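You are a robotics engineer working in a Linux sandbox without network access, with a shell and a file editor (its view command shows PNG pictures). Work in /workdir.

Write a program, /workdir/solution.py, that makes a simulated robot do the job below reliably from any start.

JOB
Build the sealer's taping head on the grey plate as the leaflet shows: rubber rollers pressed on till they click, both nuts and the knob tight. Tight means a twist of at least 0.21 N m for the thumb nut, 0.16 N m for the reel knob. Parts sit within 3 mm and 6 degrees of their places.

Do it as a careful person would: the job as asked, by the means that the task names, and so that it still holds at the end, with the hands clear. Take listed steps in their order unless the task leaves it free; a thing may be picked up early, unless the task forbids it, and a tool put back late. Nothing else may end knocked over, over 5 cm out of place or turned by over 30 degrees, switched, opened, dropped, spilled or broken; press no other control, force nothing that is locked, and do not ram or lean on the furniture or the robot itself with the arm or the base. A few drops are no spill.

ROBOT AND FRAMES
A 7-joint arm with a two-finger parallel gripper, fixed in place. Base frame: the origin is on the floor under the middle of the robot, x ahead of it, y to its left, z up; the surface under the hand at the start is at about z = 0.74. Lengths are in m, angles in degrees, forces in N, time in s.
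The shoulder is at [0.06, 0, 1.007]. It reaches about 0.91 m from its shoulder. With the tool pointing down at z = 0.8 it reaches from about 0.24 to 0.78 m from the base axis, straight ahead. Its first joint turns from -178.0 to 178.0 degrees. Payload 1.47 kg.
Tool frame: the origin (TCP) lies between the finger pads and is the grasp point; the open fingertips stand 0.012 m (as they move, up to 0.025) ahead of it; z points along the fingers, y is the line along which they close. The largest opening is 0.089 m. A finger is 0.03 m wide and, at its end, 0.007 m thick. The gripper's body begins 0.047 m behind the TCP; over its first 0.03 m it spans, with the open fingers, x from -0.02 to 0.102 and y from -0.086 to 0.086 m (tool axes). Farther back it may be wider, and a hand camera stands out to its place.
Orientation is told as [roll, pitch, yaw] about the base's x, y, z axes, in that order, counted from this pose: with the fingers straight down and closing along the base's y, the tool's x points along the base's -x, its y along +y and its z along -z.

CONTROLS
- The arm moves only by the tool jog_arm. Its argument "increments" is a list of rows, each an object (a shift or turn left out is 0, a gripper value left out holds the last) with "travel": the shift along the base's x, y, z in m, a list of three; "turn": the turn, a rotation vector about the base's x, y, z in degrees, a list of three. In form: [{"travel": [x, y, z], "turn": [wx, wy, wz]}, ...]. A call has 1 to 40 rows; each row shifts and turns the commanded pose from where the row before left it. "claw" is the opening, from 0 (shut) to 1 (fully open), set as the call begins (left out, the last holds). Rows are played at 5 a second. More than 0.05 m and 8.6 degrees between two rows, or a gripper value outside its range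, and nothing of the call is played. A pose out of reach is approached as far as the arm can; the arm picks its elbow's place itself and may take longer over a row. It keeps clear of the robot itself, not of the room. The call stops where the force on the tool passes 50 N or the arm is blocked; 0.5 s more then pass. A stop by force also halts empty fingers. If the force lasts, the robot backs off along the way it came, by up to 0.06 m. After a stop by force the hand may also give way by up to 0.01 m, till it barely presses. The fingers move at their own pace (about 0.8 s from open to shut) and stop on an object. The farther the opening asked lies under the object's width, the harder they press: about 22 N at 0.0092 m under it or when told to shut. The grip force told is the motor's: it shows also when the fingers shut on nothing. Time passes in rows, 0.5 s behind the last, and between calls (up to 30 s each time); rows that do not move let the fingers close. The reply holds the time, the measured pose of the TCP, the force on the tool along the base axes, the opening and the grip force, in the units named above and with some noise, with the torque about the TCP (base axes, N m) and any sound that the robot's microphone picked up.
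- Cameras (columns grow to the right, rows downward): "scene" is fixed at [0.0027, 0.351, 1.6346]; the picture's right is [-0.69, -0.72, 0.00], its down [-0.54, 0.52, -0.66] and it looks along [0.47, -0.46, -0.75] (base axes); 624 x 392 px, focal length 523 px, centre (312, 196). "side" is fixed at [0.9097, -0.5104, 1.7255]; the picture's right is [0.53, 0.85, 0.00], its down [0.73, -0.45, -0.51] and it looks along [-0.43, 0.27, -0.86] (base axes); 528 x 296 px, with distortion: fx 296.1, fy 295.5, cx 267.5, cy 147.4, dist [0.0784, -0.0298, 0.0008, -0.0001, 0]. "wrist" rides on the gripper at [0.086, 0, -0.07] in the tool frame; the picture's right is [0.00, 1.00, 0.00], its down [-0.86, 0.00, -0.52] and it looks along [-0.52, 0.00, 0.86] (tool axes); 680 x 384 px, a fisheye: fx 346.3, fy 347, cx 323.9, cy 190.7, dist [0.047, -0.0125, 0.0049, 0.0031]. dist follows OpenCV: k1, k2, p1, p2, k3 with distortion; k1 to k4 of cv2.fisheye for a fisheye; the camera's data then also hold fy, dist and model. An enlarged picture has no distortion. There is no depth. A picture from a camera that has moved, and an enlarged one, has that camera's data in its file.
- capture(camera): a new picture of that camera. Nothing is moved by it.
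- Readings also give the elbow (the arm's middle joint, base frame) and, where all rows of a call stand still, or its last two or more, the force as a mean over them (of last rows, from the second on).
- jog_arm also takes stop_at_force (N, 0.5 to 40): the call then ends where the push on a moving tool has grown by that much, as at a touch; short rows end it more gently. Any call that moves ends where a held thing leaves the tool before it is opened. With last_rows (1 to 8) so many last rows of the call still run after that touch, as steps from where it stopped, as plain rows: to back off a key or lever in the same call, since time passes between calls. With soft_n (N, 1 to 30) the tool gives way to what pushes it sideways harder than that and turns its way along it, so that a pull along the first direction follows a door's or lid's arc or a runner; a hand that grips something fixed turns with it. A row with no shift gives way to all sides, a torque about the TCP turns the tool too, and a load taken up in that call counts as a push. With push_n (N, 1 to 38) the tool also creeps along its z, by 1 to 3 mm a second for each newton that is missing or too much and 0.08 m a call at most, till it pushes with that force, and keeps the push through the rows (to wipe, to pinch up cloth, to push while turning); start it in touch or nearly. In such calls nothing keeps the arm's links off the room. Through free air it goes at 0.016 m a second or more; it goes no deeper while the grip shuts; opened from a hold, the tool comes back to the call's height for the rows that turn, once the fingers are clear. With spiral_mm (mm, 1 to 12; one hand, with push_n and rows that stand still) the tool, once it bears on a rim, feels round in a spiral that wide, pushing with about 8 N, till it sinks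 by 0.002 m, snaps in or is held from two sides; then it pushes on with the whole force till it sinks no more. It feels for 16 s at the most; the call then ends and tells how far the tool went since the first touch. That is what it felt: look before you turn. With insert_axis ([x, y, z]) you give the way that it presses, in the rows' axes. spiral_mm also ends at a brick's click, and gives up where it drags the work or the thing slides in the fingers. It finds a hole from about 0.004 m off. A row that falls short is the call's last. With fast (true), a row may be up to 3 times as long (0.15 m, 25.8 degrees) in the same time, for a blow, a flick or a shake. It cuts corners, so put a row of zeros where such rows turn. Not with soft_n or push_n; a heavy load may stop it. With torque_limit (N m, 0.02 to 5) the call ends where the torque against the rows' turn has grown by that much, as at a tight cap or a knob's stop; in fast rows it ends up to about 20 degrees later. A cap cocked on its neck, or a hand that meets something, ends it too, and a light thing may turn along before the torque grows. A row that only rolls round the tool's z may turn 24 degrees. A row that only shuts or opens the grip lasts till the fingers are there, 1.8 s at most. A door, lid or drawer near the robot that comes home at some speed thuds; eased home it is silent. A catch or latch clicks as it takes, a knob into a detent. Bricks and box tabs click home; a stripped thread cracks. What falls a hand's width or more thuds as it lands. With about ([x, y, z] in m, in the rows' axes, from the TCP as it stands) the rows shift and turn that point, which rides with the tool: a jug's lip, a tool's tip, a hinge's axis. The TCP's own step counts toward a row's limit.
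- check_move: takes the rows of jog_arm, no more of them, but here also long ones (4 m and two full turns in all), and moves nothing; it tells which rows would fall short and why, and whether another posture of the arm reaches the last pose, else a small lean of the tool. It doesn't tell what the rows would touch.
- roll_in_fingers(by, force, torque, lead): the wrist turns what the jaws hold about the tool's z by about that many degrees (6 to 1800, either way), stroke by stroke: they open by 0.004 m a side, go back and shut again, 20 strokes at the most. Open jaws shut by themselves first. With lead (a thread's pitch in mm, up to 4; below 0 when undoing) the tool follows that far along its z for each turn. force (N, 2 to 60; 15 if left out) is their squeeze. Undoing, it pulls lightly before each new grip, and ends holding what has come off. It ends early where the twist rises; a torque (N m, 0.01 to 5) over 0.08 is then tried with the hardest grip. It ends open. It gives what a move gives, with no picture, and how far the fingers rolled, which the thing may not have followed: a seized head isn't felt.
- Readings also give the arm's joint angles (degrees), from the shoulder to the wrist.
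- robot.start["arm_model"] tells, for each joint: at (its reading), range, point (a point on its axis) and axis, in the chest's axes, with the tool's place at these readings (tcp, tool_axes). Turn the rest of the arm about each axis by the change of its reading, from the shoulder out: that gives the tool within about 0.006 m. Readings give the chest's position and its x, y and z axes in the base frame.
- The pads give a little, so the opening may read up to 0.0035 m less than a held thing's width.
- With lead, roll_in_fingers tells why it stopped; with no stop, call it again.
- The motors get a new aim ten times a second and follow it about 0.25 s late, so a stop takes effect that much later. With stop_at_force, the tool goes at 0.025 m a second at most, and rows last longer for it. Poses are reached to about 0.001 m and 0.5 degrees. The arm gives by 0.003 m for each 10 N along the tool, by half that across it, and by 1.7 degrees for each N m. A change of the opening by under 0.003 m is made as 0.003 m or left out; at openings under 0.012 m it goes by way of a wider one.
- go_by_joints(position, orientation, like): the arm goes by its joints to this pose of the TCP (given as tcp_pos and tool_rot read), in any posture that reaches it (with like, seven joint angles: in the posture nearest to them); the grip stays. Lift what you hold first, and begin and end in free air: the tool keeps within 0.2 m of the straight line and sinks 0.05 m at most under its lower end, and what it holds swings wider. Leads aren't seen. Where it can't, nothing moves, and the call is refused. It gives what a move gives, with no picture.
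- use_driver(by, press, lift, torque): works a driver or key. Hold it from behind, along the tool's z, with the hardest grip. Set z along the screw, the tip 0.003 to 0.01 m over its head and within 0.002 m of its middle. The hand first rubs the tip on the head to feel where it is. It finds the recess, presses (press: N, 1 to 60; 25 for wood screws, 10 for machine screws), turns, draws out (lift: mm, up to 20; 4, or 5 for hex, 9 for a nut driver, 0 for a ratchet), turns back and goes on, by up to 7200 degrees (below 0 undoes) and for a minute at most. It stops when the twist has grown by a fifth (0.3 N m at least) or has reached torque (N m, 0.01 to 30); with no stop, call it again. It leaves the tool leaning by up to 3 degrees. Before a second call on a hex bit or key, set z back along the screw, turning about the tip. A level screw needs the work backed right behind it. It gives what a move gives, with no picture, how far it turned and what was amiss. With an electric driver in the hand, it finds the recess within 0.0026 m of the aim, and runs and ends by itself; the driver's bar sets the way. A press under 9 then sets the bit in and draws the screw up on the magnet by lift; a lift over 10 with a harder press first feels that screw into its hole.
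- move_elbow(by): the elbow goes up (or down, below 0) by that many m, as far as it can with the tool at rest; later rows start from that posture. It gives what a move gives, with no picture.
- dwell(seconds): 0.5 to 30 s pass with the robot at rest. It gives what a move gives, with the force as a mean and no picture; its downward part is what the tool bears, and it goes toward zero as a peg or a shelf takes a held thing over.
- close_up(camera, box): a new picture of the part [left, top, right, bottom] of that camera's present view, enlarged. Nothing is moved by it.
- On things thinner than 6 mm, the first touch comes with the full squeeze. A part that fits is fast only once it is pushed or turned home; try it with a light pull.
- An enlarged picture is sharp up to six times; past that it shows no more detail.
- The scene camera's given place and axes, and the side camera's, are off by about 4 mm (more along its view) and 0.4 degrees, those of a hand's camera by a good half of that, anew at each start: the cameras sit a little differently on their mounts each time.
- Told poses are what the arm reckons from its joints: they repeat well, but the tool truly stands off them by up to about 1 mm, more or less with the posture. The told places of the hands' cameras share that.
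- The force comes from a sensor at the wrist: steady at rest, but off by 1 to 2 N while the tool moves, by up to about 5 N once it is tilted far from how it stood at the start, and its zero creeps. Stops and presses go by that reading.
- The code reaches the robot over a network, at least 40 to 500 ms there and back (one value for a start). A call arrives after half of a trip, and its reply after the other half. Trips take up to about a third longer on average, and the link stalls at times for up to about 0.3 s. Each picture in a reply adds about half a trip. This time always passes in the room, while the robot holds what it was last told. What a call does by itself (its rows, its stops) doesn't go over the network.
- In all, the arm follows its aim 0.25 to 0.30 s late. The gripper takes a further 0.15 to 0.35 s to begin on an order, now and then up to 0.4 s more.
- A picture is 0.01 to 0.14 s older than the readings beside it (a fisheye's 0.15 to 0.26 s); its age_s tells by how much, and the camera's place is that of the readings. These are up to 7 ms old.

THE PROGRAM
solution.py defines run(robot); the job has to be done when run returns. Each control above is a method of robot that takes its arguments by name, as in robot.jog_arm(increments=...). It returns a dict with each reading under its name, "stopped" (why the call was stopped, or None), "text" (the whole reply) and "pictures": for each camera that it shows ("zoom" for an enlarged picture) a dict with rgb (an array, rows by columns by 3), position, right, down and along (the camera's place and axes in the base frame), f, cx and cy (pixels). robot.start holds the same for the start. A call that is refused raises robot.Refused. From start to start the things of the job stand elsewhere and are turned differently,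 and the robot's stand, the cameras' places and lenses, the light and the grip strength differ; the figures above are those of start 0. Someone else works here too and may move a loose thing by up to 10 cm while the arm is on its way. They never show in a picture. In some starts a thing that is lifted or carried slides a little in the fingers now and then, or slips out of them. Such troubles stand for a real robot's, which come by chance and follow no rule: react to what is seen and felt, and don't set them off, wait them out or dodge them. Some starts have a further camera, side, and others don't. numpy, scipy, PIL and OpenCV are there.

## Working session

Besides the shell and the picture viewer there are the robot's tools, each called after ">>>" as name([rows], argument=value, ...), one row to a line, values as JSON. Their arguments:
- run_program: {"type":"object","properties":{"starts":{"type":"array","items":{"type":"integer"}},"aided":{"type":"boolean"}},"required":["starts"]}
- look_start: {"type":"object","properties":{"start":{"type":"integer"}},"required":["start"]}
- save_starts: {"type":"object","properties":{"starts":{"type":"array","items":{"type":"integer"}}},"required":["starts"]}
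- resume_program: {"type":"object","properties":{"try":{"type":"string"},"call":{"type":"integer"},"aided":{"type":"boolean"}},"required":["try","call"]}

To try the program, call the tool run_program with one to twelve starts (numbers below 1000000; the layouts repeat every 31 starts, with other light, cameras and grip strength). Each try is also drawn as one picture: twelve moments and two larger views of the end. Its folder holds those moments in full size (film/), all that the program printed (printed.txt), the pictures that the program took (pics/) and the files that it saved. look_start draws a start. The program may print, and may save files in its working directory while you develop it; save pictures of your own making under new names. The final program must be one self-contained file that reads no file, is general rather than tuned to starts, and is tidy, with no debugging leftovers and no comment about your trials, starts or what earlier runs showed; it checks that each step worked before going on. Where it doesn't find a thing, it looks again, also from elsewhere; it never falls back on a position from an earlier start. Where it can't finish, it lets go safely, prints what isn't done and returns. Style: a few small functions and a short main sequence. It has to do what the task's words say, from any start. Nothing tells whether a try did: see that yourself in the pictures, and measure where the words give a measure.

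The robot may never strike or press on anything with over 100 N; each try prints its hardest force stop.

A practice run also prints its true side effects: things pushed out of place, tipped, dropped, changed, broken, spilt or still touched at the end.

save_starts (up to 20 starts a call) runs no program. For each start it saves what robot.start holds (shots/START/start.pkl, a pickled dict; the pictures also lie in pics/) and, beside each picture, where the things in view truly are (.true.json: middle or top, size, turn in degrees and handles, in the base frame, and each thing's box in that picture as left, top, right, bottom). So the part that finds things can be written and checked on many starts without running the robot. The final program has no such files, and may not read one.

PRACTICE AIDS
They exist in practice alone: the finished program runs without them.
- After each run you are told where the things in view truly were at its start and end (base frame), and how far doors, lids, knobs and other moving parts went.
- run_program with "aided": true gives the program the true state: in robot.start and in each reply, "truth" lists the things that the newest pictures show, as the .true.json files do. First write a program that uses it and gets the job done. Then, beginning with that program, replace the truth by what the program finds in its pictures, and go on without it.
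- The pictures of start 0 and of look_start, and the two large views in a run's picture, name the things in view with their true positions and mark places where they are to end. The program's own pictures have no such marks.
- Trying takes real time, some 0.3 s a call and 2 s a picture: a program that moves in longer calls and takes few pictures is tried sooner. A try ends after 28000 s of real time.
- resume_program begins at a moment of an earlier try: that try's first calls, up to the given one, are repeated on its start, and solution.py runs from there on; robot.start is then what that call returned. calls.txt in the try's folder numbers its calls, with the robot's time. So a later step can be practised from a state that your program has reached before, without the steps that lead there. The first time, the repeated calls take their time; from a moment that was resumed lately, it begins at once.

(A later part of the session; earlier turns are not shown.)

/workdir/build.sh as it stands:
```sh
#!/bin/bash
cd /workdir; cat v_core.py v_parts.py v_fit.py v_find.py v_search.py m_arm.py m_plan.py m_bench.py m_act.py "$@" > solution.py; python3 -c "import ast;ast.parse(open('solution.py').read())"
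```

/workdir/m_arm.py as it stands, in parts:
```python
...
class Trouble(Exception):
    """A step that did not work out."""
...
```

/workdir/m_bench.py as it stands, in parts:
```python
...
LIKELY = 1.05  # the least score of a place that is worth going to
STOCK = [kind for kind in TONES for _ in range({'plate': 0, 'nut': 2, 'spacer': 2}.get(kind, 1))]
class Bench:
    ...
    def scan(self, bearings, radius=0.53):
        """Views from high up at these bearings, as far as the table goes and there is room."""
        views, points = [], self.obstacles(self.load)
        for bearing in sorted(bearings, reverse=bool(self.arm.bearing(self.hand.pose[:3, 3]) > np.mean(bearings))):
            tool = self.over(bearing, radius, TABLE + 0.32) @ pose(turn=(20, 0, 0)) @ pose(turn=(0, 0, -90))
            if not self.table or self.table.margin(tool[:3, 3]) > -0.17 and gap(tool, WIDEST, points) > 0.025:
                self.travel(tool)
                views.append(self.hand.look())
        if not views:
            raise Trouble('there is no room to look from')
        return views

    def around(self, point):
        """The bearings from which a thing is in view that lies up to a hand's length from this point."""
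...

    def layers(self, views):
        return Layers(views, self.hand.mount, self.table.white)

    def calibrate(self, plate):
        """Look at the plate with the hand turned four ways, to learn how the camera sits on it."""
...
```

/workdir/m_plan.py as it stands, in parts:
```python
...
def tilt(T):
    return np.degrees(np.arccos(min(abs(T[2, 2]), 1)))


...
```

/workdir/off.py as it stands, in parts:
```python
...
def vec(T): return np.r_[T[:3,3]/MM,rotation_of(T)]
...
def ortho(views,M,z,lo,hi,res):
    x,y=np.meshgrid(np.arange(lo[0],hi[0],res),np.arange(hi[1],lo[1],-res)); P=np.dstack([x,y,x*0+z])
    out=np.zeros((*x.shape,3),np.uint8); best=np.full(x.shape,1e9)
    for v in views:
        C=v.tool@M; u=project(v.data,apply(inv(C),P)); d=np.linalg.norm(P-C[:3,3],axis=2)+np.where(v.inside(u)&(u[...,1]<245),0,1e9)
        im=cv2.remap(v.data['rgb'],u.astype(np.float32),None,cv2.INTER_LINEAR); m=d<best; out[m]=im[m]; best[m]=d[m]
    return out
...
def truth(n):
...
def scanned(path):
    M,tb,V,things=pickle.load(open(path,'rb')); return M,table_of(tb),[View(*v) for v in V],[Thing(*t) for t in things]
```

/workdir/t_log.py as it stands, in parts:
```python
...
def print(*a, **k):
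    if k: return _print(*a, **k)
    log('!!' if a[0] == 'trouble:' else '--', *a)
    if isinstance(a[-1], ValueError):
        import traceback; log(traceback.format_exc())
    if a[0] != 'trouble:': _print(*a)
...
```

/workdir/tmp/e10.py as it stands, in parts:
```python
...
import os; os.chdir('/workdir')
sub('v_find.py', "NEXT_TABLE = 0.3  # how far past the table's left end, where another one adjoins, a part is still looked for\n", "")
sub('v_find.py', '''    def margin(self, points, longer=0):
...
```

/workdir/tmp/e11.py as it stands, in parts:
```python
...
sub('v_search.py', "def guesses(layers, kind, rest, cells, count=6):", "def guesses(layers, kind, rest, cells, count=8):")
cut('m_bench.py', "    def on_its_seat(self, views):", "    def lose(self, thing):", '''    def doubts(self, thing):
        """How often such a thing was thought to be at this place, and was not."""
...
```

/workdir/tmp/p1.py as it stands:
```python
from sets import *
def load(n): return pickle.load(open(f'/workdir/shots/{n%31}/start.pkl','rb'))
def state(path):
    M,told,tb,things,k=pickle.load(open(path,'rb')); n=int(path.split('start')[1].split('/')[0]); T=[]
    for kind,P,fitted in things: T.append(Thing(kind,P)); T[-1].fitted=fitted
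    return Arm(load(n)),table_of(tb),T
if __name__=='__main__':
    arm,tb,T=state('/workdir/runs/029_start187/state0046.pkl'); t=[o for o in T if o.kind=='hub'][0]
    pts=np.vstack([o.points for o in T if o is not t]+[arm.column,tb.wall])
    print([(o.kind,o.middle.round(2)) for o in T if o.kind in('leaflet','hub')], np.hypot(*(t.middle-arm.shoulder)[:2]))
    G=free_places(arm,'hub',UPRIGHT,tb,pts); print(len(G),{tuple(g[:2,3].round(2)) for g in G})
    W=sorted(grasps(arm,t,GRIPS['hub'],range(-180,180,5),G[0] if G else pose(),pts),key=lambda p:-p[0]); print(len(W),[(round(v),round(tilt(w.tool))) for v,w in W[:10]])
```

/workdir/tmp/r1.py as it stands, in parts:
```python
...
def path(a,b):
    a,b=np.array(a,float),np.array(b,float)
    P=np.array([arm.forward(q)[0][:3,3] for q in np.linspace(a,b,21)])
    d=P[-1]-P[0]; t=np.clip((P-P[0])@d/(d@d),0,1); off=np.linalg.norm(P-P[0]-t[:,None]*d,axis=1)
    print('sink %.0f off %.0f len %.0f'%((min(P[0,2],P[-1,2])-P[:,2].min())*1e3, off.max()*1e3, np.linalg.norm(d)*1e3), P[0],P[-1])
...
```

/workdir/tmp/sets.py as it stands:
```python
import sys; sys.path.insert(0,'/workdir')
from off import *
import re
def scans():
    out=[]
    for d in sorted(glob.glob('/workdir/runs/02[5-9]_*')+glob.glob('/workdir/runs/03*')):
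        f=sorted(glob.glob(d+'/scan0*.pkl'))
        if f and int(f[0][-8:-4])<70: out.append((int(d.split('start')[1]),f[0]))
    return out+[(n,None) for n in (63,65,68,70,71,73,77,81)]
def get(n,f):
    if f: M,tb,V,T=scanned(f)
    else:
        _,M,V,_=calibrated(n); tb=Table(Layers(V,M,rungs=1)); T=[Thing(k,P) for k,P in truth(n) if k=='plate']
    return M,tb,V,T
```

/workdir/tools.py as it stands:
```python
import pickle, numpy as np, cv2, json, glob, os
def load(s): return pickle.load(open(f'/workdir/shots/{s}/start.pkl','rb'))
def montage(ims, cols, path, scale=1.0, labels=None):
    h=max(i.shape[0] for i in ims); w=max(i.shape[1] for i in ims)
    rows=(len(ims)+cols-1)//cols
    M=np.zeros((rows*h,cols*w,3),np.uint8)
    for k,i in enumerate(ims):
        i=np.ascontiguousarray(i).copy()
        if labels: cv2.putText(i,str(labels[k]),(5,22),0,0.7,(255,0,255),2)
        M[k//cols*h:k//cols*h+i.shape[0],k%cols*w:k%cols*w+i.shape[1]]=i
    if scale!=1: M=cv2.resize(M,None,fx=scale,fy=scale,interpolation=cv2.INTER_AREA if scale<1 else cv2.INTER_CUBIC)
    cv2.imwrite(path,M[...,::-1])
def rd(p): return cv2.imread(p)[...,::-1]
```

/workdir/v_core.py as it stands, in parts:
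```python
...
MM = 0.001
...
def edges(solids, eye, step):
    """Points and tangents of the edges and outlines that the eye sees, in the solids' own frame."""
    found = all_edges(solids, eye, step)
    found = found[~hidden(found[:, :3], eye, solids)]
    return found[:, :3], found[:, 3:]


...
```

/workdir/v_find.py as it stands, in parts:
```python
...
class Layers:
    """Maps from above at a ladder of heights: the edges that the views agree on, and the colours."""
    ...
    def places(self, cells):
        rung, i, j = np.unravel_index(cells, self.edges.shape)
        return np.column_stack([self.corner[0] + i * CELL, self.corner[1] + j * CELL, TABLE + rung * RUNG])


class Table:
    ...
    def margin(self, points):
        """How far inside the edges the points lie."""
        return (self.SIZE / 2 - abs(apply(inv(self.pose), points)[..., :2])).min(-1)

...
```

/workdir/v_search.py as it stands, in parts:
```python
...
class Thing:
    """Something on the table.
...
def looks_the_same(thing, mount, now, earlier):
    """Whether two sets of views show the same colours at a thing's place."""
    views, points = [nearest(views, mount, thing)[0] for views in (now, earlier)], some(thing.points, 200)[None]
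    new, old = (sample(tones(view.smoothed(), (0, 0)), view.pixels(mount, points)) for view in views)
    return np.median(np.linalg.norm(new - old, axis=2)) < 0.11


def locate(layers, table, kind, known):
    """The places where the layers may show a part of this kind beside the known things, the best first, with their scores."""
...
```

```bash
cd /workdir && python3 - <<'E'
p='m_bench.py'; s=open(p).read()
s=s.replace("""        if not views:
            raise Trouble('there is no room to look from')
        return views

    def around""","""        return views

    def around""")
s=s.replace("""    def layers(self, views):
""","""    def layers(self, views):
        if not views:
            raise Trouble('there is no room to look from')
""")
open(p,'w').write(s)
E
cat > tmp/chk1.py <<'E'
from p1 import *
from multiprocessing import Pool
import time
def work(a):
    f,kinds=a; M,tb,V,T=scanned(f); L=Layers(V,M,tb.white); out=[f+' '+str(len(V))+' known '+str(len(T))]
    if kinds is None:
        T=T[:1]
        for kind in STOCK:
            C=locate(L,tb,kind,T); 
            out.append('  %s %s'%(kind,[(round(float(q),2),(c.middle/MM).round().tolist(),round(tilt(c.pose))) for q,c in C[:2]]))
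            if C and C[0][0]>LIKELY: T.append(C[0][1])
    else:
        for kind in kinds:
            t0=time.time(); C=locate(L,tb,kind,T)
            out.append('  %s %.0fs %s'%(kind,time.time()-t0,[(round(float(q),2),(c.middle/MM).round().tolist(),round(tilt(c.pose))) for q,c in C[:3]]))
    return '\n'.join(out)
if __name__=='__main__':
    J=[('/workdir/runs/040_start165/scan0058.pkl',None),('/workdir/runs/040_start203/scan0411.pkl',['spacer']),('/workdir/runs/038_start250/scan0137.pkl',['guide roller','knurled roller'])]
    print('\n'.join(Pool(2).map(work,J,1)))
E
cd tmp && time python3 chk1.py; cd ..; ls runs | tail -30; ls runs/040_start165/scan*
```

```text
/workdir/runs/040_start165/scan0058.pkl 15 known 1
  cover [(1.85, [274.0, -161.0, 745.0], 0), (1.6, [271.0, -179.0, 745.0], 0)]
  leaflet [(2.22, [748.0, -318.0, 868.0], 60), (1.73, [743.0, -298.0, 876.0], 61)]
  peg board [(1.41, [489.0, 1.0, 744.0], 0), (1.01, [861.0, 180.0, 744.0], 0)]
  tape [(2.36, [498.0, -694.0, 764.0], 1), (1.24, [494.0, -678.0, 764.0], 0)]
  hub [(2.02, [591.0, -420.0, 758.0], 0), (0.82, [607.0, -416.0, 758.0], 0)]
  long arm [(1.79, [609.0, 139.0, 756.0], 0), (1.37, [617.0, 155.0, 756.0], 0)]
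  short arm [(1.42, [776.0, 267.0, 745.0], 85), (1.41, [784.0, 266.0, 749.0], 88)]
  red roller [(1.76, [428.0, -130.0, 755.0], 88), (1.19, [419.0, -139.0, 757.0], 86)]
  black roller [(1.9, [687.0, 42.0, 752.0], 87), (1.35, [674.0, 34.0, 756.0], 85)]
  brush [(1.78, [355.0, 30.0, 764.0], 0), (1.0, [367.0, 35.0, 764.0], 0)]
  knob [(1.84, [324.0, -631.0, 752.0], 0), (1.34, [323.0, -631.0, 748.0], 14)]
  nut [(1.99, [294.0, -437.0, 749.0], 0), (1.96, [278.0, -381.0, 749.0], 0)]
  nut [(1.96, [278.0, -381.0, 749.0], 0), (1.57, [278.0, -380.0, 746.0], 4)]
  knurled roller [(2.04, [480.0, 156.0, 768.0], 0), (0.97, [257.0, -236.0, 754.0], 87)]
  guide roller [(1.91, [550.0, -308.0, 768.0], 0), (0.54, [540.0, -313.0, 749.0], 89)]
  spacer [(1.44, [316.0, -23.0, 769.0], 0), (1.44, [626.0, -213.0, 769.0], 0)]
  spacer [(1.44, [626.0, -213.0, 769.0], 0), (0.97, [702.0, 722.0, 746.0], 89)]
/workdir/runs/040_start203/scan0411.pkl 14 known 17
  spacer 4s [(1.23, [338.0, 154.0, 747.0], 88), (1.02, [741.0, 834.0, 751.0], 89), (0.99, [582.0, 18.0, 777.0], 0)]
/workdir/runs/038_start250/scan0137.pkl 4 known 17
  guide roller 2s [(0.88, [570.0, 298.0, 776.0], 0), (0.46, [566.0, 315.0, 776.0], 0), (0.14, [584.0, 291.0, 776.0], 0)]
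  knurled roller 3s [(0.93, [359.0, 51.0, 768.0], 0), (0.77, [344.0, 17.0, 755.0], 89), (0.73, [356.0, 35.0, 754.0], 89)]
036_start201
036_start234
037_start250
037_start255
037_start257
037_start259
037_start261
037_start263
037_start265
037_start267
038_start250
038_start255
038_start257
038_start261
039_start143
039_start155
039_start157
039_start158
039_start159
039_start160
039_start161
039_start162
040_start165
040_start167
040_start168
040_start173
040_start199
040_start203
040_start204
040_start236
runs/040_start165/scan0045.pkl
runs/040_start165/scan0058.pkl
runs/040_start165/scan0099.pkl
runs/040_start165/scan0162.pkl
runs/040_start165/scan0226.pkl
runs/040_start165/scan0289.pkl
runs/040_start165/scan0353.pkl
runs/040_start165/scan0416.pkl
runs/040_start165/scan0558.pkl
runs/040_start165/scan0634.pkl
runs/040_start165/scan0712.pkl
runs/040_start165/scan0787.pkl
runs/040_start165/scan0833.pkl
runs/040_start165/scan0912.pkl
runs/040_start165/scan0989.pkl
runs/040_start165/scan1035.pkl
runs/040_start165/scan1117.pkl
runs/040_start165/scan1200.pkl
runs/040_start165/scan1280.pkl
runs/040_start165/scan1329.pkl
runs/040_start165/scan1412.pkl
runs/040_start165/scan1489.pkl
runs/040_start165/scan1542.pkl
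runs/040_start165/scan1623.pkl
runs/040_start165/scan1706.pkl
runs/040_start165/scan1785.pkl
runs/040_start165/scan1835.pkl
runs/040_start165/scan1913.pkl
runs/040_start165/scan1990.pkl
runs/040_start165/scan2038.pkl
runs/040_start165/scan2114.pkl
runs/040_start165/scan2191.pkl
runs/040_start165/scan2269.pkl
runs/040_start165/scan2316.pkl
real	1m34.833s
user	1m50.664s
sys	0m1.301s
```

```bash
cd /workdir && grep -n "short arm" runs/040_start165/log.txt | head -20; grep -n "table" runs/040_start165/log.txt | head -3; grep -n "knurled\|guide" runs/038_start250/log.txt | head -20; python3 - <<'E'
import sys; sys.path.insert(0,'/workdir')
from off import *
for k,P in truth(165):
    if 'arm' in k or k=='plate': print(k,vec(P))
E
```

```text
5:  58   locate short arm [(1.42, array([776. , 266.6, 744.7]), 85), (1.41, array([784.3, 266.5, 748.7]), 88), (1.38, array([749.4, 266.9, 744.3]), 85)] TRUE [-483.5 -184.    26.7] tilt 0/85
21:  80 STEP short arm clock 163 wall 676 cpu 154
22:  87   exam short arm FAILED [776.  266.6 744.7] [0. 0. 0.] [-0. -0.  0.] best 0.42 last 0.28 TRUE [-483.5 -184.    26.7] tilt 0/85
23:  87   LOSE short arm
24:  99   locate short arm [(1.58, array([778.1, 264.3, 748.2]), 84), (1.55, array([780.2, 264.2, 747.9]), 85), (1.55, array([682.7, 265.6, 746.9]), 85)] TRUE [-485.5 -181.7   23.1] tilt 0/84
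25:  99   onseat short arm 0.50 [0. 0. 0.] TRUE [-137.5  413.1  -11.7] tilt 0/0
26: 105   exam short arm FAILED [780.2 264.2 747.9] [0. 0. 0.] [ 0. -0. -0.] best 0.42 last 0.32 TRUE [-472.5 -181.8   23.1] tilt 0/85
27: 111   exam short arm FAILED [682.7 265.6 746.9] [0. 0. 0.] [-0. -0.  0.] best 0.35 last 0.35 TRUE [-390.2 -183.    24.1] tilt 0/85
28: 117   exam short arm FAILED [758.9 264.3 748.3] [0. 0. 0.] [-0. -0.  0.] best 0.43 last 0.36 TRUE [-466.4 -181.8   22.9] tilt 0/85
29: 117 STEP short arm clock 263 wall 816 cpu 204
30: 162   locate short arm [(1.47, array([611.3, 266. , 753. ]), 82), (1.37, array([610.3, 265.7, 754.5]), 83), (1.35, array([653.9, 265.4, 753.5]), 82)] TRUE [-318.8 -183.5   18.6] tilt 0/82
31: 162   onseat short arm 0.54 [-1.9  0.3 -0. ] TRUE [-135.5  411.8  -11.7] tilt 0/0
32: 169   exam short arm FAILED [653.9 265.4 753.5] [0. 0. 0.] [0. 0. 0.] best 0.33 last 0.33 TRUE [-346.1 -183.2   18.2] tilt 0/82
33: 175   exam short arm FAILED [611.3 266.  753. ] [0. 0. 0.] [-0. -0.  0.] best 0.26 last 0.26 TRUE [-318.8 -183.5   18.6] tilt 0/82
34: 181   exam short arm FAILED [610.3 265.7 754.5] [0. 0. 0.] [ 0. -0. -0.] best 0.27 last 0.26 TRUE [-302.4 -183.5   16.6] tilt 0/83
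35: 181 STEP short arm clock 397 wall 982 cpu 256
36: 226   locate short arm [(1.56, array([297.2,  79.9, 757.1]), 0), (1.47, array([660.5, 265.2, 751.8]), 88), (1.45, array([689.4, 265.3, 749.8]), 87)] 
37: 226   onseat short arm 0.53 [-1.  -0.2  0. ] TRUE [-136.5  413.1  -11.7] tilt 0/0
38: 232   exam short arm FAILED [584.6 267.4 747.5] [0. 0. 0.] [0. 0. 0.] best 0.36 last 0.35 TRUE [-291.7 -184.6   22.3] tilt 0/87
39: 238   exam short arm FAILED [526.3 268.4 746.2] [0. 0. 0.] [-0. -0.  0.] best 0.36 last 0.25 TRUE [-233.5 -185.6   23.9] tilt 0/86
1:  45   table [ 541.3 -312.7  740.     0.     0.    -0.5] [  5.9 -12.9] 15
plate [ 430. -347.  740.    0.    0.  -90.]
long arm [594.83 106.66 740.     0.     0.    64.  ]
short arm [294.85 106.64 740.     0.     0.   -82.  ]
```

```bash
cd /workdir && cat > tmp/chk2.py <<'E'
from p1 import *
from multiprocessing import Pool
def work(f):
    M,tb,V,T=scanned(f); L=Layers(V,M,tb.white)
    T=[Thing(k,Q) for k,Q,_ in pickle.load(open('/workdir/runs/040_start165/state0080.pkl','rb'))[3] if k!='short arm']
    V0=scanned('/workdir/runs/040_start165/scan0058.pkl')[2]
    if '0058' in f: cv2.imwrite('/workdir/tmp/o.png',ortho(V,M,.745,(.1,-.2),(1.0,.5),.001)[...,::-1])
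    C=locate(L,tb,'short arm',T)
    return f+'\n'+'\n'.join('  %.2f %s %d same %s'%(q,(c.middle/MM).round().tolist(),round(tilt(c.pose)),looks_the_same(c,M,V,V0)) for q,c in C[:12])
if __name__=='__main__':
    print('\n'.join(Pool(2).map(work,['/workdir/runs/040_start165/scan%04d.pkl'%k for k in (58,162,226,289)],1)))
E
cd tmp && time python3 chk2.py; sed -n 36,75p ../runs/040_start165/log.txt | cut -c1-220
```

```text
/workdir/runs/040_start165/scan0058.pkl
  1.42 [776.0, 267.0, 745.0] 85 same True
  1.41 [784.0, 266.0, 749.0] 88 same True
  1.38 [749.0, 267.0, 744.0] 85 same True
  1.37 [296.0, 80.0, 757.0] 0 same True
  1.37 [735.0, 267.0, 744.0] 85 same True
  1.36 [768.0, 267.0, 744.0] 85 same True
  1.35 [757.0, 267.0, 744.0] 84 same True
  1.32 [718.0, 267.0, 743.0] 85 same True
  1.30 [722.0, 267.0, 745.0] 85 same True
  1.26 [701.0, 267.0, 744.0] 88 same True
  1.17 [293.0, 277.0, 760.0] 90 same True
  1.16 [560.0, 270.0, 742.0] 82 same True
/workdir/runs/040_start165/scan0162.pkl
  1.47 [611.0, 266.0, 753.0] 82 same True
  1.37 [610.0, 266.0, 755.0] 83 same True
  1.35 [654.0, 265.0, 754.0] 82 same False
  1.35 [295.0, 80.0, 757.0] 0 same True
  1.29 [774.0, 269.0, 747.0] 82 same False
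  1.27 [782.0, 269.0, 747.0] 81 same False
  1.25 [631.0, 267.0, 756.0] 84 same True
  1.24 [495.0, 269.0, 756.0] 84 same True
  1.23 [512.0, 269.0, 747.0] 83 same True
  1.20 [578.0, 270.0, 748.0] 87 same True
  1.13 [590.0, 271.0, 750.0] 89 same True
  1.11 [539.0, 271.0, 746.0] 89 same True
/workdir/runs/040_start165/scan0226.pkl
  1.56 [297.0, 80.0, 757.0] 0 same True
  1.47 [661.0, 265.0, 752.0] 88 same True
  1.45 [689.0, 265.0, 750.0] 87 same True
  1.43 [585.0, 267.0, 747.0] 87 same False
  1.43 [461.0, 269.0, 748.0] 86 same False
  1.43 [663.0, 266.0, 750.0] 87 same True
  1.41 [493.0, 269.0, 748.0] 86 same True
  1.40 [648.0, 266.0, 750.0] 86 same False
  1.39 [526.0, 268.0, 746.0] 86 same False
  1.39 [520.0, 269.0, 745.0] 86 same False
  1.39 [543.0, 268.0, 746.0] 86 same False
  1.38 [645.0, 265.0, 751.0] 88 same False
/workdir/runs/040_start165/scan0289.pkl
  1.42 [781.0, 265.0, 753.0] 84 same False
  1.31 [657.0, 272.0, 748.0] 85 same True
  1.29 [668.0, 272.0, 747.0] 84 same True
  1.28 [643.0, 273.0, 749.0] 84 same True
  1.27 [616.0, 273.0, 749.0] 84 same True
  1.26 [687.0, 272.0, 747.0] 84 same False
  1.25 [647.0, 273.0, 749.0] 84 same True
  1.23 [627.0, 273.0, 749.0] 84 same True
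  1.23 [596.0, 273.0, 749.0] 84 same True
  1.16 [568.0, 273.0, 751.0] 89 same True
  1.16 [545.0, 272.0, 745.0] 88 same True
  1.16 [840.0, 269.0, 750.0] 90 same False
 226   locate short arm [(1.56, array([297.2,  79.9, 757.1]), 0), (1.47, array([660.5, 265.2, 751.8]), 88), (1.45, array([689.4, 265.3, 749.8]), 87)] 
 226   onseat short arm 0.53 [-1.  -0.2  0. ] TRUE [-136.5  413.1  -11.7] tilt 0/0
 232   exam short arm FAILED [584.6 267.4 747.5] [0. 0. 0.] [0. 0. 0.] best 0.36 last 0.35 TRUE [-291.7 -184.6   22.3] tilt 0/87
 238   exam short arm FAILED [526.3 268.4 746.2] [0. 0. 0.] [-0. -0.  0.] best 0.36 last 0.25 TRUE [-233.5 -185.6   23.9] tilt 0/86
 244   exam short arm FAILED [520.2 268.7 745.4] [0. 0. 0.] [-0. -0.  0.] best 0.36 last 0.36 TRUE [-212.7 -186.1   24.7] tilt 0/86
 244 STEP short arm clock 528 wall 1137 cpu 307
 289   locate short arm [(1.42, array([781.4, 264.9, 752.8]), 84), (1.31, array([656.8, 272.1, 747.8]), 85), (1.29, array([667.8, 271.9, 747. ]), 84)] TRUE [-473.7 -182.5   18.5] tilt 0/84
 289   onseat short arm 0.56 [-4.9  0.7 -0. ] TRUE [-132.5  411.6  -11.7] tilt 0/0
 296   exam short arm FAILED [686.9 271.7 747.4] [0. 0. 0.] [-0. -0.  0.] best 0.33 last 0.19 TRUE [-379.  -189.4   23.5] tilt 0/84
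 302   exam short arm FAILED [781.4 264.9 752.8] [0. 0. 0.] [0. 0. 0.] best 0.43 last 0.34 TRUE [-473.7 -182.5   18.5] tilt 0/84
 308   exam short arm FAILED [656.8 272.1 747.8] [0. 0. 0.] [ 0. -0. -0.] best 0.30 last 0.07 TRUE [-364.6 -189.6   22.7] tilt 0/85
 308 STEP short arm clock 656 wall 1286 cpu 355
 353   locate short arm [(1.32, array([296. ,  80.1, 757.1]), 0), (1.32, array([542.2, 270.7, 748.9]), 85), (1.3, array([522. , 270.8, 745. ]), 86)] TRUE [ 3.1 -2.6  0.3] tilt 0/0
 353   onseat short arm 0.52 [-2. -2.  0.] TRUE [-135.5  415.   -11.7] tilt 0/0
 359   exam short arm FAILED [464.9 271.3 743.9] [0. 0. 0.] [-0.  0.  0.] best 0.39 last 0.33 TRUE [-172.4 -188.7   25.2] tilt 0/86
 365   exam short arm FAILED [522.  270.8 745. ] [0. 0. 0.] [ 0. -0. -0.] best 0.42 last 0.33 TRUE [-214.3 -188.4   24.3] tilt 0/86
 371   exam short arm FAILED [518.  270.9 745.1] [0. 0. 0.] [-0. -0.  0.] best 0.41 last 0.27 TRUE [-225.5 -188.5   23.5] tilt 0/85
 371 STEP short arm clock 787 wall 1442 cpu 407
 416   locate short arm [(1.55, array([297.4,  80.6, 757.1]), 0), (1.33, array([550.5, 270.5, 747.3]), 79), (1.32, array([532.7, 270.8, 752.3]), 79)] TRUE [ 1.5 -3.   0.3] tilt 0/0
 416   onseat short arm 0.51 [1.  4.1 0. ] TRUE [-138.6  409.4  -11.7] tilt 0/0
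 422   exam short arm FAILED [550.5 270.5 747.3] [0. 0. 0.] [-0. -0. -0.] best 0.33 last 0.20 TRUE [-257.9 -188.1   25.1] tilt 0/79
 428   exam short arm ok [297.4  80.6 757.1] [ 1.1 -1.6 -0.3] [ 0.1  0.  -0.4] best 0.95 last 0.92 
 428 STEP short arm clock 899 wall 1571 cpu 449
 428 TAKE short arm [298.6  79.  756.8] tilt 5/0 >5/0  [ 25. -18.   0. 166.   0.  37.   2.]
 432   conf short arm [-0.1 -1.6  0. ] [-0.1 -0.   0. ] 0.94   
 435   conf short arm [-0.5  0.1  0. ] [ 0.  -0.   0.1] 0.93   
 438     jog_ shut F [-0.2 -0.3  0.6] z 58.7 w 18.0 g 28   
 445   load short arm [ 0.2  0.2 -0.3  0.1  0.  -0. ] 0.84 0.84 
 447     jog_ s4 F [ 0.2 -0.2  0.5] z 58.4 w 18.0 g 28 row 10:   
 449 STEP short arm clock 955 wall 1626 cpu 460
 449 TAKE short arm [635.  125.6 757.1] tilt 0/0 >0/0  [15. 35.  0. 96.  0. 48.  0.]
 453   conf short arm [ 1.7 -0.1 -0. ] [ 0.   0.  -0.3] 0.95   
 456   conf short arm [0.4 0.3 0. ] [ 0.1 -0.   0. ] 0.94   
 459     jog_ shut F [-0.1 -0.3  0.3] z 59.1 w 18.0 g 28   
 468   load short arm [ 0.   0.3 -0.1  0.  -0.1  0.1] 0.87 0.87 
 468   fit take_aim plate [ 0.1  1.3  0.  -0.   0.   0.1] 0.80 
 474   seat short arm 0.5 0.96 
 474 STEP knurled roller clock 996 wall 1672 cpu 463
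 474 TAKE knurled roller [479.7 155.7 767.6] tilt 0/0 >0/0  [ 20.  12.   0. 133.   0.  35.   5.]
 479   conf knurled roller [ 0.2 -0.9  0. ] [-0. -0. -0.] 0.91   
real	0m39.017s
user	1m13.873s
sys	0m1.476s
```

View /workdir/tmp/o.png

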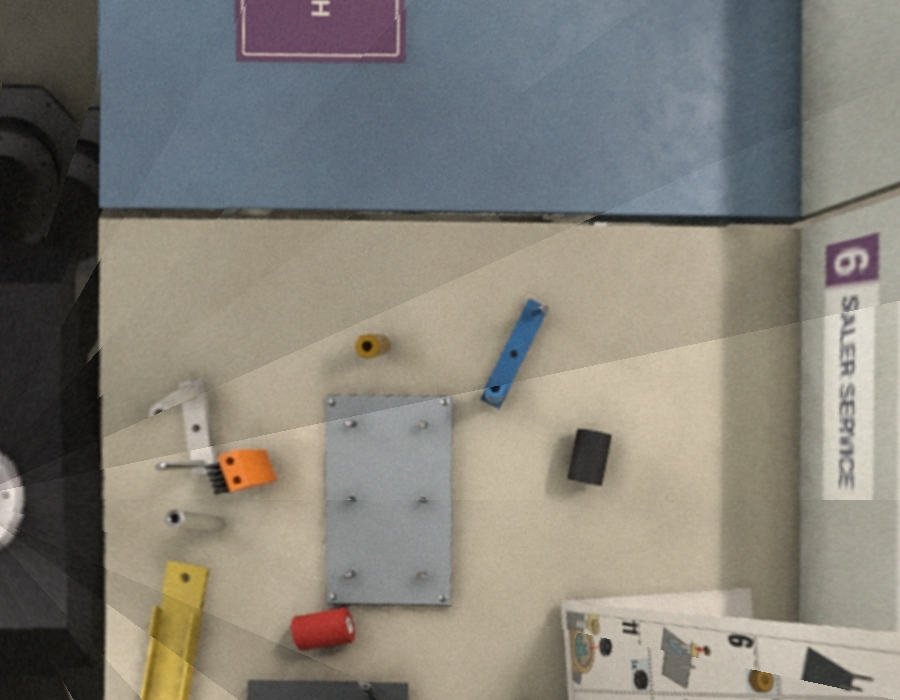

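```bash
cd /workdir && python3 - <<'E'
p='v_find.py'; s=open(p).read()
s=s.rstrip('\n')+'''

    def erased_from(self, layers):
        """The layers without the table's own edges, which would pass for those of long parts."""
        spots = layers.places(np.arange(layers.seen.size))
        layers.edges[:, abs(self.margin(spots)).reshape(layers.shape) < 0.014] = 0
        return layers
'''
open(p,'w').write(s)
p='m_bench.py'; s=open(p).read()
s=s.replace("return Layers(views, self.hand.mount, self.table.white)","return self.table.erased_from(Layers(views, self.hand.mount, self.table.white))")
open(p,'w').write(s)
E
cd tmp; sed -i 's/L=Layers(V,M,tb.white)/L=tb.erased_from(Layers(V,M,tb.white))/; s/C\[:12\]/C[:5]/' chk2.py; time python3 chk2.py; cat r12.py | head -30; sed -n 30,80p ../off.py
```

```text
/workdir/runs/040_start165/scan0058.pkl
  1.37 [296.0, 80.0, 757.0] 0 same True
  1.17 [526.0, -256.0, 748.0] 89 same True
  1.13 [310.0, -174.0, 750.0] 80 same True
  1.13 [526.0, -240.0, 748.0] 89 same True
  1.12 [331.0, -463.0, 750.0] 79 same True
/workdir/runs/040_start165/scan0162.pkl
  1.36 [429.0, -530.0, 750.0] 87 same True
  1.35 [295.0, 80.0, 757.0] 0 same True
  1.26 [404.0, -530.0, 750.0] 87 same True
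  1.22 [387.0, -530.0, 751.0] 87 same True
  1.19 [445.0, -530.0, 750.0] 86 same True
/workdir/runs/040_start165/scan0226.pkl
  1.56 [297.0, 80.0, 757.0] 0 same True
  1.27 [501.0, -121.0, 750.0] 87 same True
  1.15 [329.0, -434.0, 753.0] 88 same True
  1.14 [331.0, -314.0, 749.0] 84 same True
  1.14 [331.0, -299.0, 750.0] 84 same True
/workdir/runs/040_start165/scan0289.pkl
  1.26 [425.0, -531.0, 751.0] 88 same False
  1.25 [296.0, 81.0, 757.0] 0 same True
  1.24 [392.0, -530.0, 751.0] 88 same False
  1.24 [403.0, -530.0, 752.0] 88 same False
  1.14 [332.0, -404.0, 757.0] 87 same True
from p1 import *
# shares for the part on its pin / bare pin, from recorded close-ups
import collections
R=collections.defaultdict(lambda:([],[]))
def share(V,M,kind,P,others): return top(settle(Thing(kind,raised(P,h)),V,M,others,(4,3,2,1.5),loose=1) for h in (0,.008))[0]
for d in sorted(glob.glob('/workdir/runs/039_*'))[:5]+['/workdir/runs/040_start236']:
    for f in sorted(glob.glob(d+'/f*height_over_seat*.pkl')):
        V,M,t,_,_,others,_=dump(f); P=raised(t.pose,-.008); R[t.kind][0].append(share(V,M,t.kind,P,others))
        n=int(os.path.basename(f)[1:5]); prev=[g for g in sorted(glob.glob(d+'/f*take_aim*.pkl')) if int(os.path.basename(g)[1:5])<n][-1]
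        V2=dump(prev)[0]; R[t.kind][1].append(share(V2,M,t.kind,P,others))
for k,(a,b) in R.items(): print(k,enough(k),'there',np.percentile(a,[0,20,50]),'bare',np.percentile(b,[50,80,100]))
for f in ('040_start204/f0289_examine_nut.pkl',):
    V,M,t,_,_,others,_=dump('/workdir/runs/'+f); print(share(V,M,t.kind,t.pose,others))
for f in glob.glob('/workdir/runs/040_start203/f0429_examine*.pkl')+glob.glob('/workdir/runs/040_start173/f018*_examine*.pkl')+glob.glob('/workdir/runs/040_start199/f019*_examine*.pkl')+glob.glob('/workdir/runs/040_start199/f037*_examine*.pkl'):
    V,M,t,_,_,others,_=dump(f); print(f,share(V,M,t.kind,t.pose,others))
    out=[]
    for t in T:
        k=NAMES[t['name']]
        if t['tilt']>45:
            H={'roller':50,'spacer':58}.get(k,55)
            P=pose(t['centre'],(0,0,t['yaw']+90))@pose(turn=(0,90,0))@pose((0,0,-H/2000))
        else:
            P=pose((*t['centre'][:2],t['foot_top_z'][0]),(0,0,t['yaw']))@pose({'long arm':(-.046,0,0),'short arm':(-.037,0,0),'brush':(0,.008,0)}.get(k,(0,0,0)))
        out.append((k,P))
    return out
def calibrated(n):
    M0,V=survey(n); T=truth(n); P=[p for k,p in T if k=='plate'][0]
    near=sorted(V,key=lambda v:np.linalg.norm(v.tool[:2,3]-P[:2,3]))[:5]
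    P,M,sh=fit(near,M0,Thing('plate',P),(.3,.3,.01,.05,.05,2),(8,5,3,2,1.5,1,1),mount_spread=(3,3,4,.3,.3,.3))
    return M0,M,V,T
def dump(path):
    V,M,kind,P,spread,reaches,others,pivot=pickle.load(open(path,'rb'))
    return [View(*v) for v in V],M,Thing(kind,P),spread,reaches,[Thing(*o) for o in others],pivot

def camera_pose(p): return frame([p[k] for k in ('right','down','along')],p['position'])
def table_of(d):
    t=Table.__new__(Table); vars(t).update(d); return t
def scanned(path):
    M,tb,V,things=pickle.load(open(path,'rb')); return M,table_of(tb),[View(*v) for v in V],[Thing(*t) for t in things]
real	0m40.231s
user	1m16.463s
sys	0m1.565s
```

```bash
cd /workdir && ./build.sh && python3 -c "
import solution
print('ok', len(open('solution.py').read().splitlines()))" && python3 -m pyflakes solution.py 2>&1 | head; awk 'length>140' solution.py | wc -l; grep -n "#" solution.py | grep -v "# ----"; mkdir -p old8 && cp v_*.py m_*.py solution.py old8/; md5sum solution.py
```

```text
ok 1567
python3.13: No module named pyflakes
2
429:POLISHED = (-.12, -.02, .06)  # a lying spacer: lighter or darker than the table by what it mirrors, but always bluer
1056:LIKELY = 1.05  # the least score of a place that is worth going to
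1266:PARTLY = 0.33  # the share of its edges that a picture must bear out of a thing that is half covered
a1e169958343d7c82a85670310fae212  solution.py
```

>>> run_program(starts=[20,21,22,23,24,25])

```text
start 20: the program ran to its end; ended at 1747 s after 727 calls; force stops 0; side effects: none; picture: runs/041_start20/film.png
truly, at the start (base frame, m): taping head plate middle [0.595, 0.273, 0.784], turned -47.0 degrees; long swing arm middle [0.344, 0.387, 0.77], turned 135.0 degrees; short swing arm middle [0.182, 0.433, 0.77], turned 69.0 degrees; knurled roller middle [0.522, 0.461, 0.757], turned -133.0 degrees; guide roller middle [0.337, 0.681, 0.767], turned 66.0 degrees; spacer tube middle [0.342, 0.237, 0.769], turned -3.0 degrees; spacer tube middle [0.36, 0.536, 0.777], turned -164.0 degrees; wiping brush middle [0.526, 0.63, 0.764], turned 179.0 degrees; cover plate middle [0.472, 0.162, 0.748], turned -52.0 degrees; reel hub middle [0.786, -0.156, 0.772], turned 34.0 degrees; parcel tape roll middle [0.753, 0.052, 0.764], turned 60.0 degrees; rubber roller middle [0.193, 0.569, 0.757], turned -53.0 degrees; rubber roller middle [0.279, 0.367, 0.757], turned -172.0 degrees; thumb nut middle [0.388, 0.15, 0.747], turned -120.0 degrees; thumb nut middle [0.722, -0.063, 0.747], turned -100.0 degrees; reel knob middle [0.632, 0.016, 0.75], turned 167.0 degrees
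truly, at the end (base frame, m): taping head plate middle [0.593, 0.272, 0.784], turned -48.0 degrees; long swing arm middle [0.512, 0.362, 0.782], turned -147.0 degrees; short swing arm middle [0.598, 0.281, 0.782], turned -124.0 degrees; knurled roller middle [0.573, 0.361, 0.779], turned -103.0 degrees; guide roller middle [0.595, 0.337, 0.779], turned -102.0 degrees; spacer tube middle [0.527, 0.412, 0.781], turned -96.0 degrees; spacer tube middle [0.642, 0.286, 0.781], turned 104.0 degrees; wiping brush middle [0.523, 0.294, 0.776], turned -48.0 degrees; cover plate middle [0.585, 0.349, 0.818], turned -48.0 degrees; reel hub middle [0.675, 0.204, 0.784], turned 42.0 degrees; parcel tape roll middle [0.675, 0.204, 0.779], turned 178.0 degrees; rubber roller middle [0.473, 0.336, 0.784], turned -132.0 degrees; rubber roller middle [0.577, 0.251, 0.784], turned 34.0 degrees; thumb nut middle [0.527, 0.412, 0.822], turned -152.0 degrees; thumb nut middle [0.641, 0.286, 0.822], turned -136.0 degrees; reel knob middle [0.675, 0.205, 0.827], turned -172.0 degrees
nut: it turns too hard, or the strokes slip, at about 0.30 N m
nut: it turns too hard, or the strokes slip, at about 0.29 N m
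rubber roller: clicked
rubber roller: no click
rubber roller: clicked
knob: the twist at the wrist rose to the torque asked for
the taping head is built

start 21: the program ran to its end; ended at 1760 s after 708 calls; force stops 0; side effects: none; picture: runs/041_start21/film.png
truly, at the start (base frame, m): taping head plate middle [0.409, -0.124, 0.784], turned -90.0 degrees; long swing arm middle [0.355, 0.108, 0.77], turned -35.0 degrees; short swing arm middle [0.255, 0.36, 0.77], turned -96.0 degrees; knurled roller middle [0.624, 0.295, 0.767], turned -24.0 degrees; guide roller middle [0.326, 0.335, 0.767], turned 21.0 degrees; spacer tube middle [0.634, 0.076, 0.769], turned 139.0 degrees; spacer tube middle [0.736, 0.208, 0.769], turned 65.0 degrees; wiping brush middle [0.567, 0.03, 0.764], turned 82.0 degrees; cover plate middle [0.27, -0.1, 0.748], turned 81.0 degrees; reel hub middle [0.293, -0.567, 0.772], turned 5.0 degrees; parcel tape roll middle [0.506, -0.541, 0.764], turned -25.0 degrees; rubber roller middle [0.35, 0.235, 0.757], turned 36.0 degrees; rubber roller middle [0.603, -0.139, 0.757], turned -127.0 degrees; thumb nut middle [0.27, -0.382, 0.747], turned -134.0 degrees; thumb nut middle [0.43, -0.388, 0.747], turned -165.0 degrees; reel knob middle [0.367, -0.34, 0.75], turned 148.0 degrees
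truly, at the end (base frame, m): taping head plate middle [0.408, -0.124, 0.784], turned -90.0 degrees; long swing arm middle [0.407, -0.003, 0.782], turned 171.0 degrees; short swing arm middle [0.417, -0.119, 0.782], turned -168.0 degrees; knurled roller middle [0.453, -0.044, 0.779], turned -174.0 degrees; guide roller middle [0.453, -0.078, 0.779], turned -99.0 degrees; spacer tube middle [0.453, 0.024, 0.781], turned 169.0 degrees; spacer tube middle [0.454, -0.146, 0.781], turned -25.0 degrees; wiping brush middle [0.37, -0.061, 0.776], turned -90.0 degrees; cover plate middle [0.453, -0.061, 0.818], turned 90.0 degrees; reel hub middle [0.424, -0.229, 0.784], turned 0.0 degrees; parcel tape roll middle [0.424, -0.229, 0.779], turned 53.0 degrees; rubber roller middle [0.362, 0.005, 0.784], turned -78.0 degrees; rubber roller middle [0.381, -0.127, 0.784], turned 96.0 degrees; thumb nut middle [0.453, -0.146, 0.822], turned -127.0 degrees; thumb nut middle [0.452, 0.024, 0.822], turned -109.0 degrees; reel knob middle [0.424, -0.229, 0.827], turned -159.0 degrees
nut: the twist at the wrist rose to the torque asked for
nut: the twist at the wrist rose to the torque asked for
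rubber roller: no click
rubber roller: clicked
rubber roller: no click
rubber roller: clicked
knob: the twist at the wrist rose to the torque asked for
the taping head is built

start 22: the program ran to its end; ended at 2022 s after 754 calls; force stops 0; side effects: none; picture: runs/041_start22/film.png
truly, at the start (base frame, m): taping head plate middle [0.437, -0.247, 0.784], turned -94.0 degrees; long swing arm middle [0.338, 0.228, 0.77], turned -150.0 degrees; short swing arm middle [0.463, 0.193, 0.77], turned 10.0 degrees; knurled roller middle [0.396, 0.096, 0.751], turned -91.0 degrees; guide roller middle [0.508, 0.086, 0.775], turned 39.0 degrees; spacer tube middle [0.563, -0.23, 0.769], turned -99.0 degrees; spacer tube middle [0.256, -0.036, 0.769], turned 66.0 degrees; wiping brush middle [0.609, 0.029, 0.764], turned 116.0 degrees; cover plate middle [0.265, -0.258, 0.748], turned 66.0 degrees; reel hub middle [0.362, -0.676, 0.772], turned 60.0 degrees; parcel tape roll middle [0.262, -0.482, 0.764], turned 86.0 degrees; rubber roller middle [0.607, -0.094, 0.757], turned 104.0 degrees; rubber roller middle [0.588, 0.17, 0.757], turned -72.0 degrees; thumb nut middle [0.531, -0.47, 0.747], turned 29.0 degrees; thumb nut middle [0.296, -0.576, 0.747], turned 167.0 degrees; reel knob middle [0.382, -0.515, 0.75], turned -160.0 degrees
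truly, at the end (base frame, m): taping head plate middle [0.435, -0.246, 0.784], turned -95.0 degrees; long swing arm middle [0.445, -0.126, 0.782], turned 167.0 degrees; short swing arm middle [0.444, -0.244, 0.782], turned -171.0 degrees; knurled roller middle [0.486, -0.171, 0.779], turned 2.0 degrees; guide roller middle [0.483, -0.204, 0.779], turned -117.0 degrees; spacer tube middle [0.492, -0.103, 0.781], turned -164.0 degrees; spacer tube middle [0.478, -0.273, 0.781], turned 16.0 degrees; wiping brush middle [0.403, -0.18, 0.776], turned -95.0 degrees; cover plate middle [0.485, -0.188, 0.818], turned 85.0 degrees; reel hub middle [0.441, -0.353, 0.784], turned 85.0 degrees; parcel tape roll middle [0.441, -0.353, 0.779], turned 35.0 degrees; rubber roller middle [0.4, -0.116, 0.784], turned 165.0 degrees; rubber roller middle [0.408, -0.249, 0.784], turned -139.0 degrees; thumb nut middle [0.492, -0.103, 0.822], turned 24.0 degrees; thumb nut middle [0.478, -0.272, 0.822], turned -167.0 degrees; reel knob middle [0.441, -0.352, 0.827], turned -145.0 degrees
nut: it turns too hard, or the strokes slip, at about 0.29 N m
nut: it turns too hard, or the strokes slip, at about 0.29 N m
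trouble: the red roller is not where it was
rubber roller: clicked
rubber roller: no click
rubber roller: clicked
knob: the twist at the wrist rose to the torque asked for
the taping head is built

start 23: the program ran to its end; ended at 1949 s after 760 calls; force stops 0; side effects: none; picture: runs/041_start23/film.png
truly, at the start (base frame, m): taping head plate middle [0.463, 0.294, 0.784], turned -45.0 degrees; long swing arm middle [0.055, 0.547, 0.77], turned 123.0 degrees; short swing arm middle [0.177, 0.431, 0.77], turned 18.0 degrees; knurled roller middle [0.225, 0.344, 0.767], turned -90.0 degrees; guide roller middle [0.298, 0.565, 0.775], turned 143.0 degrees; spacer tube middle [0.545, 0.451, 0.769], turned 11.0 degrees; spacer tube middle [0.582, 0.389, 0.769], turned -61.0 degrees; wiping brush middle [0.034, 0.474, 0.764], turned -17.0 degrees; cover plate middle [0.288, 0.216, 0.748], turned -25.0 degrees; reel hub middle [0.455, 0.078, 0.772], turned -56.0 degrees; parcel tape roll middle [0.897, 0.078, 0.764], turned -65.0 degrees; rubber roller middle [0.264, 0.404, 0.757], turned 77.0 degrees; rubber roller middle [0.216, 0.731, 0.757], turned -109.0 degrees; thumb nut middle [0.703, 0.27, 0.747], turned 175.0 degrees; thumb nut middle [0.639, 0.113, 0.747], turned 154.0 degrees; reel knob middle [0.724, 0.162, 0.75], turned 3.0 degrees
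truly, at the end (base frame, m): taping head plate middle [0.463, 0.293, 0.784], turned -45.0 degrees; long swing arm middle [0.378, 0.378, 0.782], turned -143.0 degrees; short swing arm middle [0.467, 0.302, 0.782], turned -122.0 degrees; knurled roller middle [0.438, 0.381, 0.779], turned -15.0 degrees; guide roller middle [0.462, 0.357, 0.779], turned 69.0 degrees; spacer tube middle [0.511, 0.309, 0.781], turned -3.0 degrees; spacer tube middle [0.39, 0.43, 0.781], turned 75.0 degrees; wiping brush middle [0.391, 0.311, 0.776], turned -45.0 degrees; cover plate middle [0.45, 0.369, 0.818], turned -45.0 degrees; reel hub middle [0.548, 0.228, 0.784], turned -45.0 degrees; parcel tape roll middle [0.548, 0.228, 0.779], turned -126.0 degrees; rubber roller middle [0.341, 0.35, 0.784], turned -30.0 degrees; rubber roller middle [0.447, 0.271, 0.784], turned -167.0 degrees; thumb nut middle [0.39, 0.429, 0.822], turned -131.0 degrees; thumb nut middle [0.51, 0.309, 0.822], turned 120.0 degrees; reel knob middle [0.547, 0.229, 0.827], turned 24.0 degrees
nut: it turns too hard, or the strokes slip, at about 0.31 N m
nut: the twist at the wrist rose to the torque asked for
rubber roller: no click
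rubber roller: clicked
trouble: the part has slipped out of the fingers
rubber roller: no click
trouble: the part has slipped out of the fingers
rubber roller: clicked
knob: the twist at the wrist rose to the torque asked for
the taping head is built

start 24: the program ran to its end; ended at 1926 s after 671 calls; force stops 0; side effects: none; picture: runs/041_start24/film.png
truly, at the start (base frame, m): taping head plate middle [0.528, -0.134, 0.784], turned 90.0 degrees; long swing arm middle [0.327, 0.362, 0.77], turned 102.0 degrees; short swing arm middle [0.468, 0.393, 0.77], turned 175.0 degrees; knurled roller middle [0.332, 0.113, 0.767], turned 86.0 degrees; guide roller middle [0.32, 0.168, 0.767], turned -33.0 degrees; spacer tube middle [0.36, -0.044, 0.769], turned -101.0 degrees; spacer tube middle [0.343, 0.033, 0.769], turned -55.0 degrees; wiping brush middle [0.407, -0.068, 0.764], turned 7.0 degrees; cover plate middle [0.279, -0.12, 0.748], turned -78.0 degrees; reel hub middle [0.28, -0.487, 0.772], turned -155.0 degrees; parcel tape roll middle [0.436, -0.488, 0.764], turned -73.0 degrees; rubber roller middle [0.331, 0.239, 0.757], turned -20.0 degrees; rubber roller middle [0.445, 0.228, 0.765], turned -172.0 degrees; thumb nut middle [0.575, -0.426, 0.747], turned -65.0 degrees; thumb nut middle [0.286, -0.312, 0.747], turned -18.0 degrees; reel knob middle [0.463, -0.642, 0.75], turned 28.0 degrees
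truly, at the end (base frame, m): taping head plate middle [0.528, -0.134, 0.784], turned 90.0 degrees; long swing arm middle [0.53, -0.255, 0.782], turned -9.0 degrees; short swing arm middle [0.52, -0.138, 0.782], turned 12.0 degrees; knurled roller middle [0.484, -0.214, 0.779], turned -18.0 degrees; guide roller middle [0.483, -0.18, 0.779], turned 177.0 degrees; spacer tube middle [0.484, -0.282, 0.781], turned -156.0 degrees; spacer tube middle [0.482, -0.112, 0.781], turned 171.0 degrees; wiping brush middle [0.566, -0.198, 0.776], turned 90.0 degrees; cover plate middle [0.483, -0.198, 0.818], turned -89.0 degrees; reel hub middle [0.512, -0.029, 0.784], turned -90.0 degrees; parcel tape roll middle [0.513, -0.03, 0.779], turned -179.0 degrees; rubber roller middle [0.575, -0.262, 0.784], turned 56.0 degrees; rubber roller middle [0.556, -0.131, 0.784], turned -11.0 degrees; thumb nut middle [0.483, -0.112, 0.822], turned -86.0 degrees; thumb nut middle [0.484, -0.282, 0.822], turned -3.0 degrees; reel knob middle [0.512, -0.029, 0.827], turned 51.0 degrees
nut: the twist at the wrist rose to the torque asked for
nut: the twist at the wrist rose to the torque asked for
trouble: the red roller is not where it was
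rubber roller: no click
rubber roller: clicked
rubber roller: clicked
knob: the twist at the wrist rose to the torque asked for
the taping head is built

start 25: the program ran to its end; ended at 1833 s after 749 calls; force stops 0; side effects: none; picture: runs/041_start25/film.png
truly, at the start (base frame, m): taping head plate middle [0.485, -0.17, 0.784], turned -90.0 degrees; long swing arm middle [0.439, 0.167, 0.77], turned -93.0 degrees; short swing arm middle [0.344, 0.252, 0.77], turned 11.0 degrees; knurled roller middle [0.649, 0.158, 0.767], turned -112.0 degrees; guide roller middle [0.302, 0.096, 0.767], turned 120.0 degrees; spacer tube middle [0.415, 0.08, 0.769], turned 22.0 degrees; spacer tube middle [0.362, 0.153, 0.769], turned 80.0 degrees; wiping brush middle [0.642, -0.031, 0.764], turned 92.0 degrees; cover plate middle [0.319, -0.13, 0.748], turned -68.0 degrees; reel hub middle [0.579, -0.434, 0.772], turned 89.0 degrees; parcel tape roll middle [0.4, -0.572, 0.764], turned 178.0 degrees; rubber roller middle [0.646, 0.053, 0.757], turned -52.0 degrees; rubber roller middle [0.357, 0.03, 0.757], turned -126.0 degrees; thumb nut middle [0.621, -0.258, 0.747], turned -103.0 degrees; thumb nut middle [0.483, -0.402, 0.747], turned 109.0 degrees; reel knob middle [0.381, -0.396, 0.75], turned 164.0 degrees
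truly, at the end (base frame, m): taping head plate middle [0.485, -0.17, 0.784], turned -90.0 degrees; long swing arm middle [0.485, -0.049, 0.782], turned 171.0 degrees; short swing arm middle [0.494, -0.167, 0.782], turned -167.0 degrees; knurled roller middle [0.53, -0.09, 0.779], turned 139.0 degrees; guide roller middle [0.53, -0.124, 0.779], turned 15.0 degrees; spacer tube middle [0.53, -0.023, 0.781], turned -113.0 degrees; spacer tube middle [0.53, -0.192, 0.781], turned 20.0 degrees; wiping brush middle [0.448, -0.107, 0.776], turned -90.0 degrees; cover plate middle [0.53, -0.108, 0.818], turned -90.0 degrees; reel hub middle [0.5, -0.276, 0.784], turned 90.0 degrees; parcel tape roll middle [0.501, -0.276, 0.779], turned -61.0 degrees; rubber roller middle [0.439, -0.042, 0.784], turned -8.0 degrees; rubber roller middle [0.458, -0.175, 0.784], turned -21.0 degrees; thumb nut middle [0.53, -0.022, 0.822], turned -65.0 degrees; thumb nut middle [0.53, -0.192, 0.822], turned 107.0 degrees; reel knob middle [0.5, -0.275, 0.827], turned -176.0 degrees
nut: it turns too hard, or the strokes slip, at about 0.29 N m
trouble: the nut sits askew in the fingers
trouble: something is in the way on the table
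nut: it turns too hard, or the strokes slip, at about 0.28 N m
trouble: the part has slipped out of the fingers
rubber roller: clicked
rubber roller: no click
trouble: the part has slipped out of the fingers
rubber roller: clicked
trouble: the brush is not where it was
trouble: stopped in row 3: the force on the tool changed by as much as was asked; the commanded pose now lies on the row's line, as far along as the tool got
knob: the twist at the wrist rose to the torque asked for
the taping head is built
```

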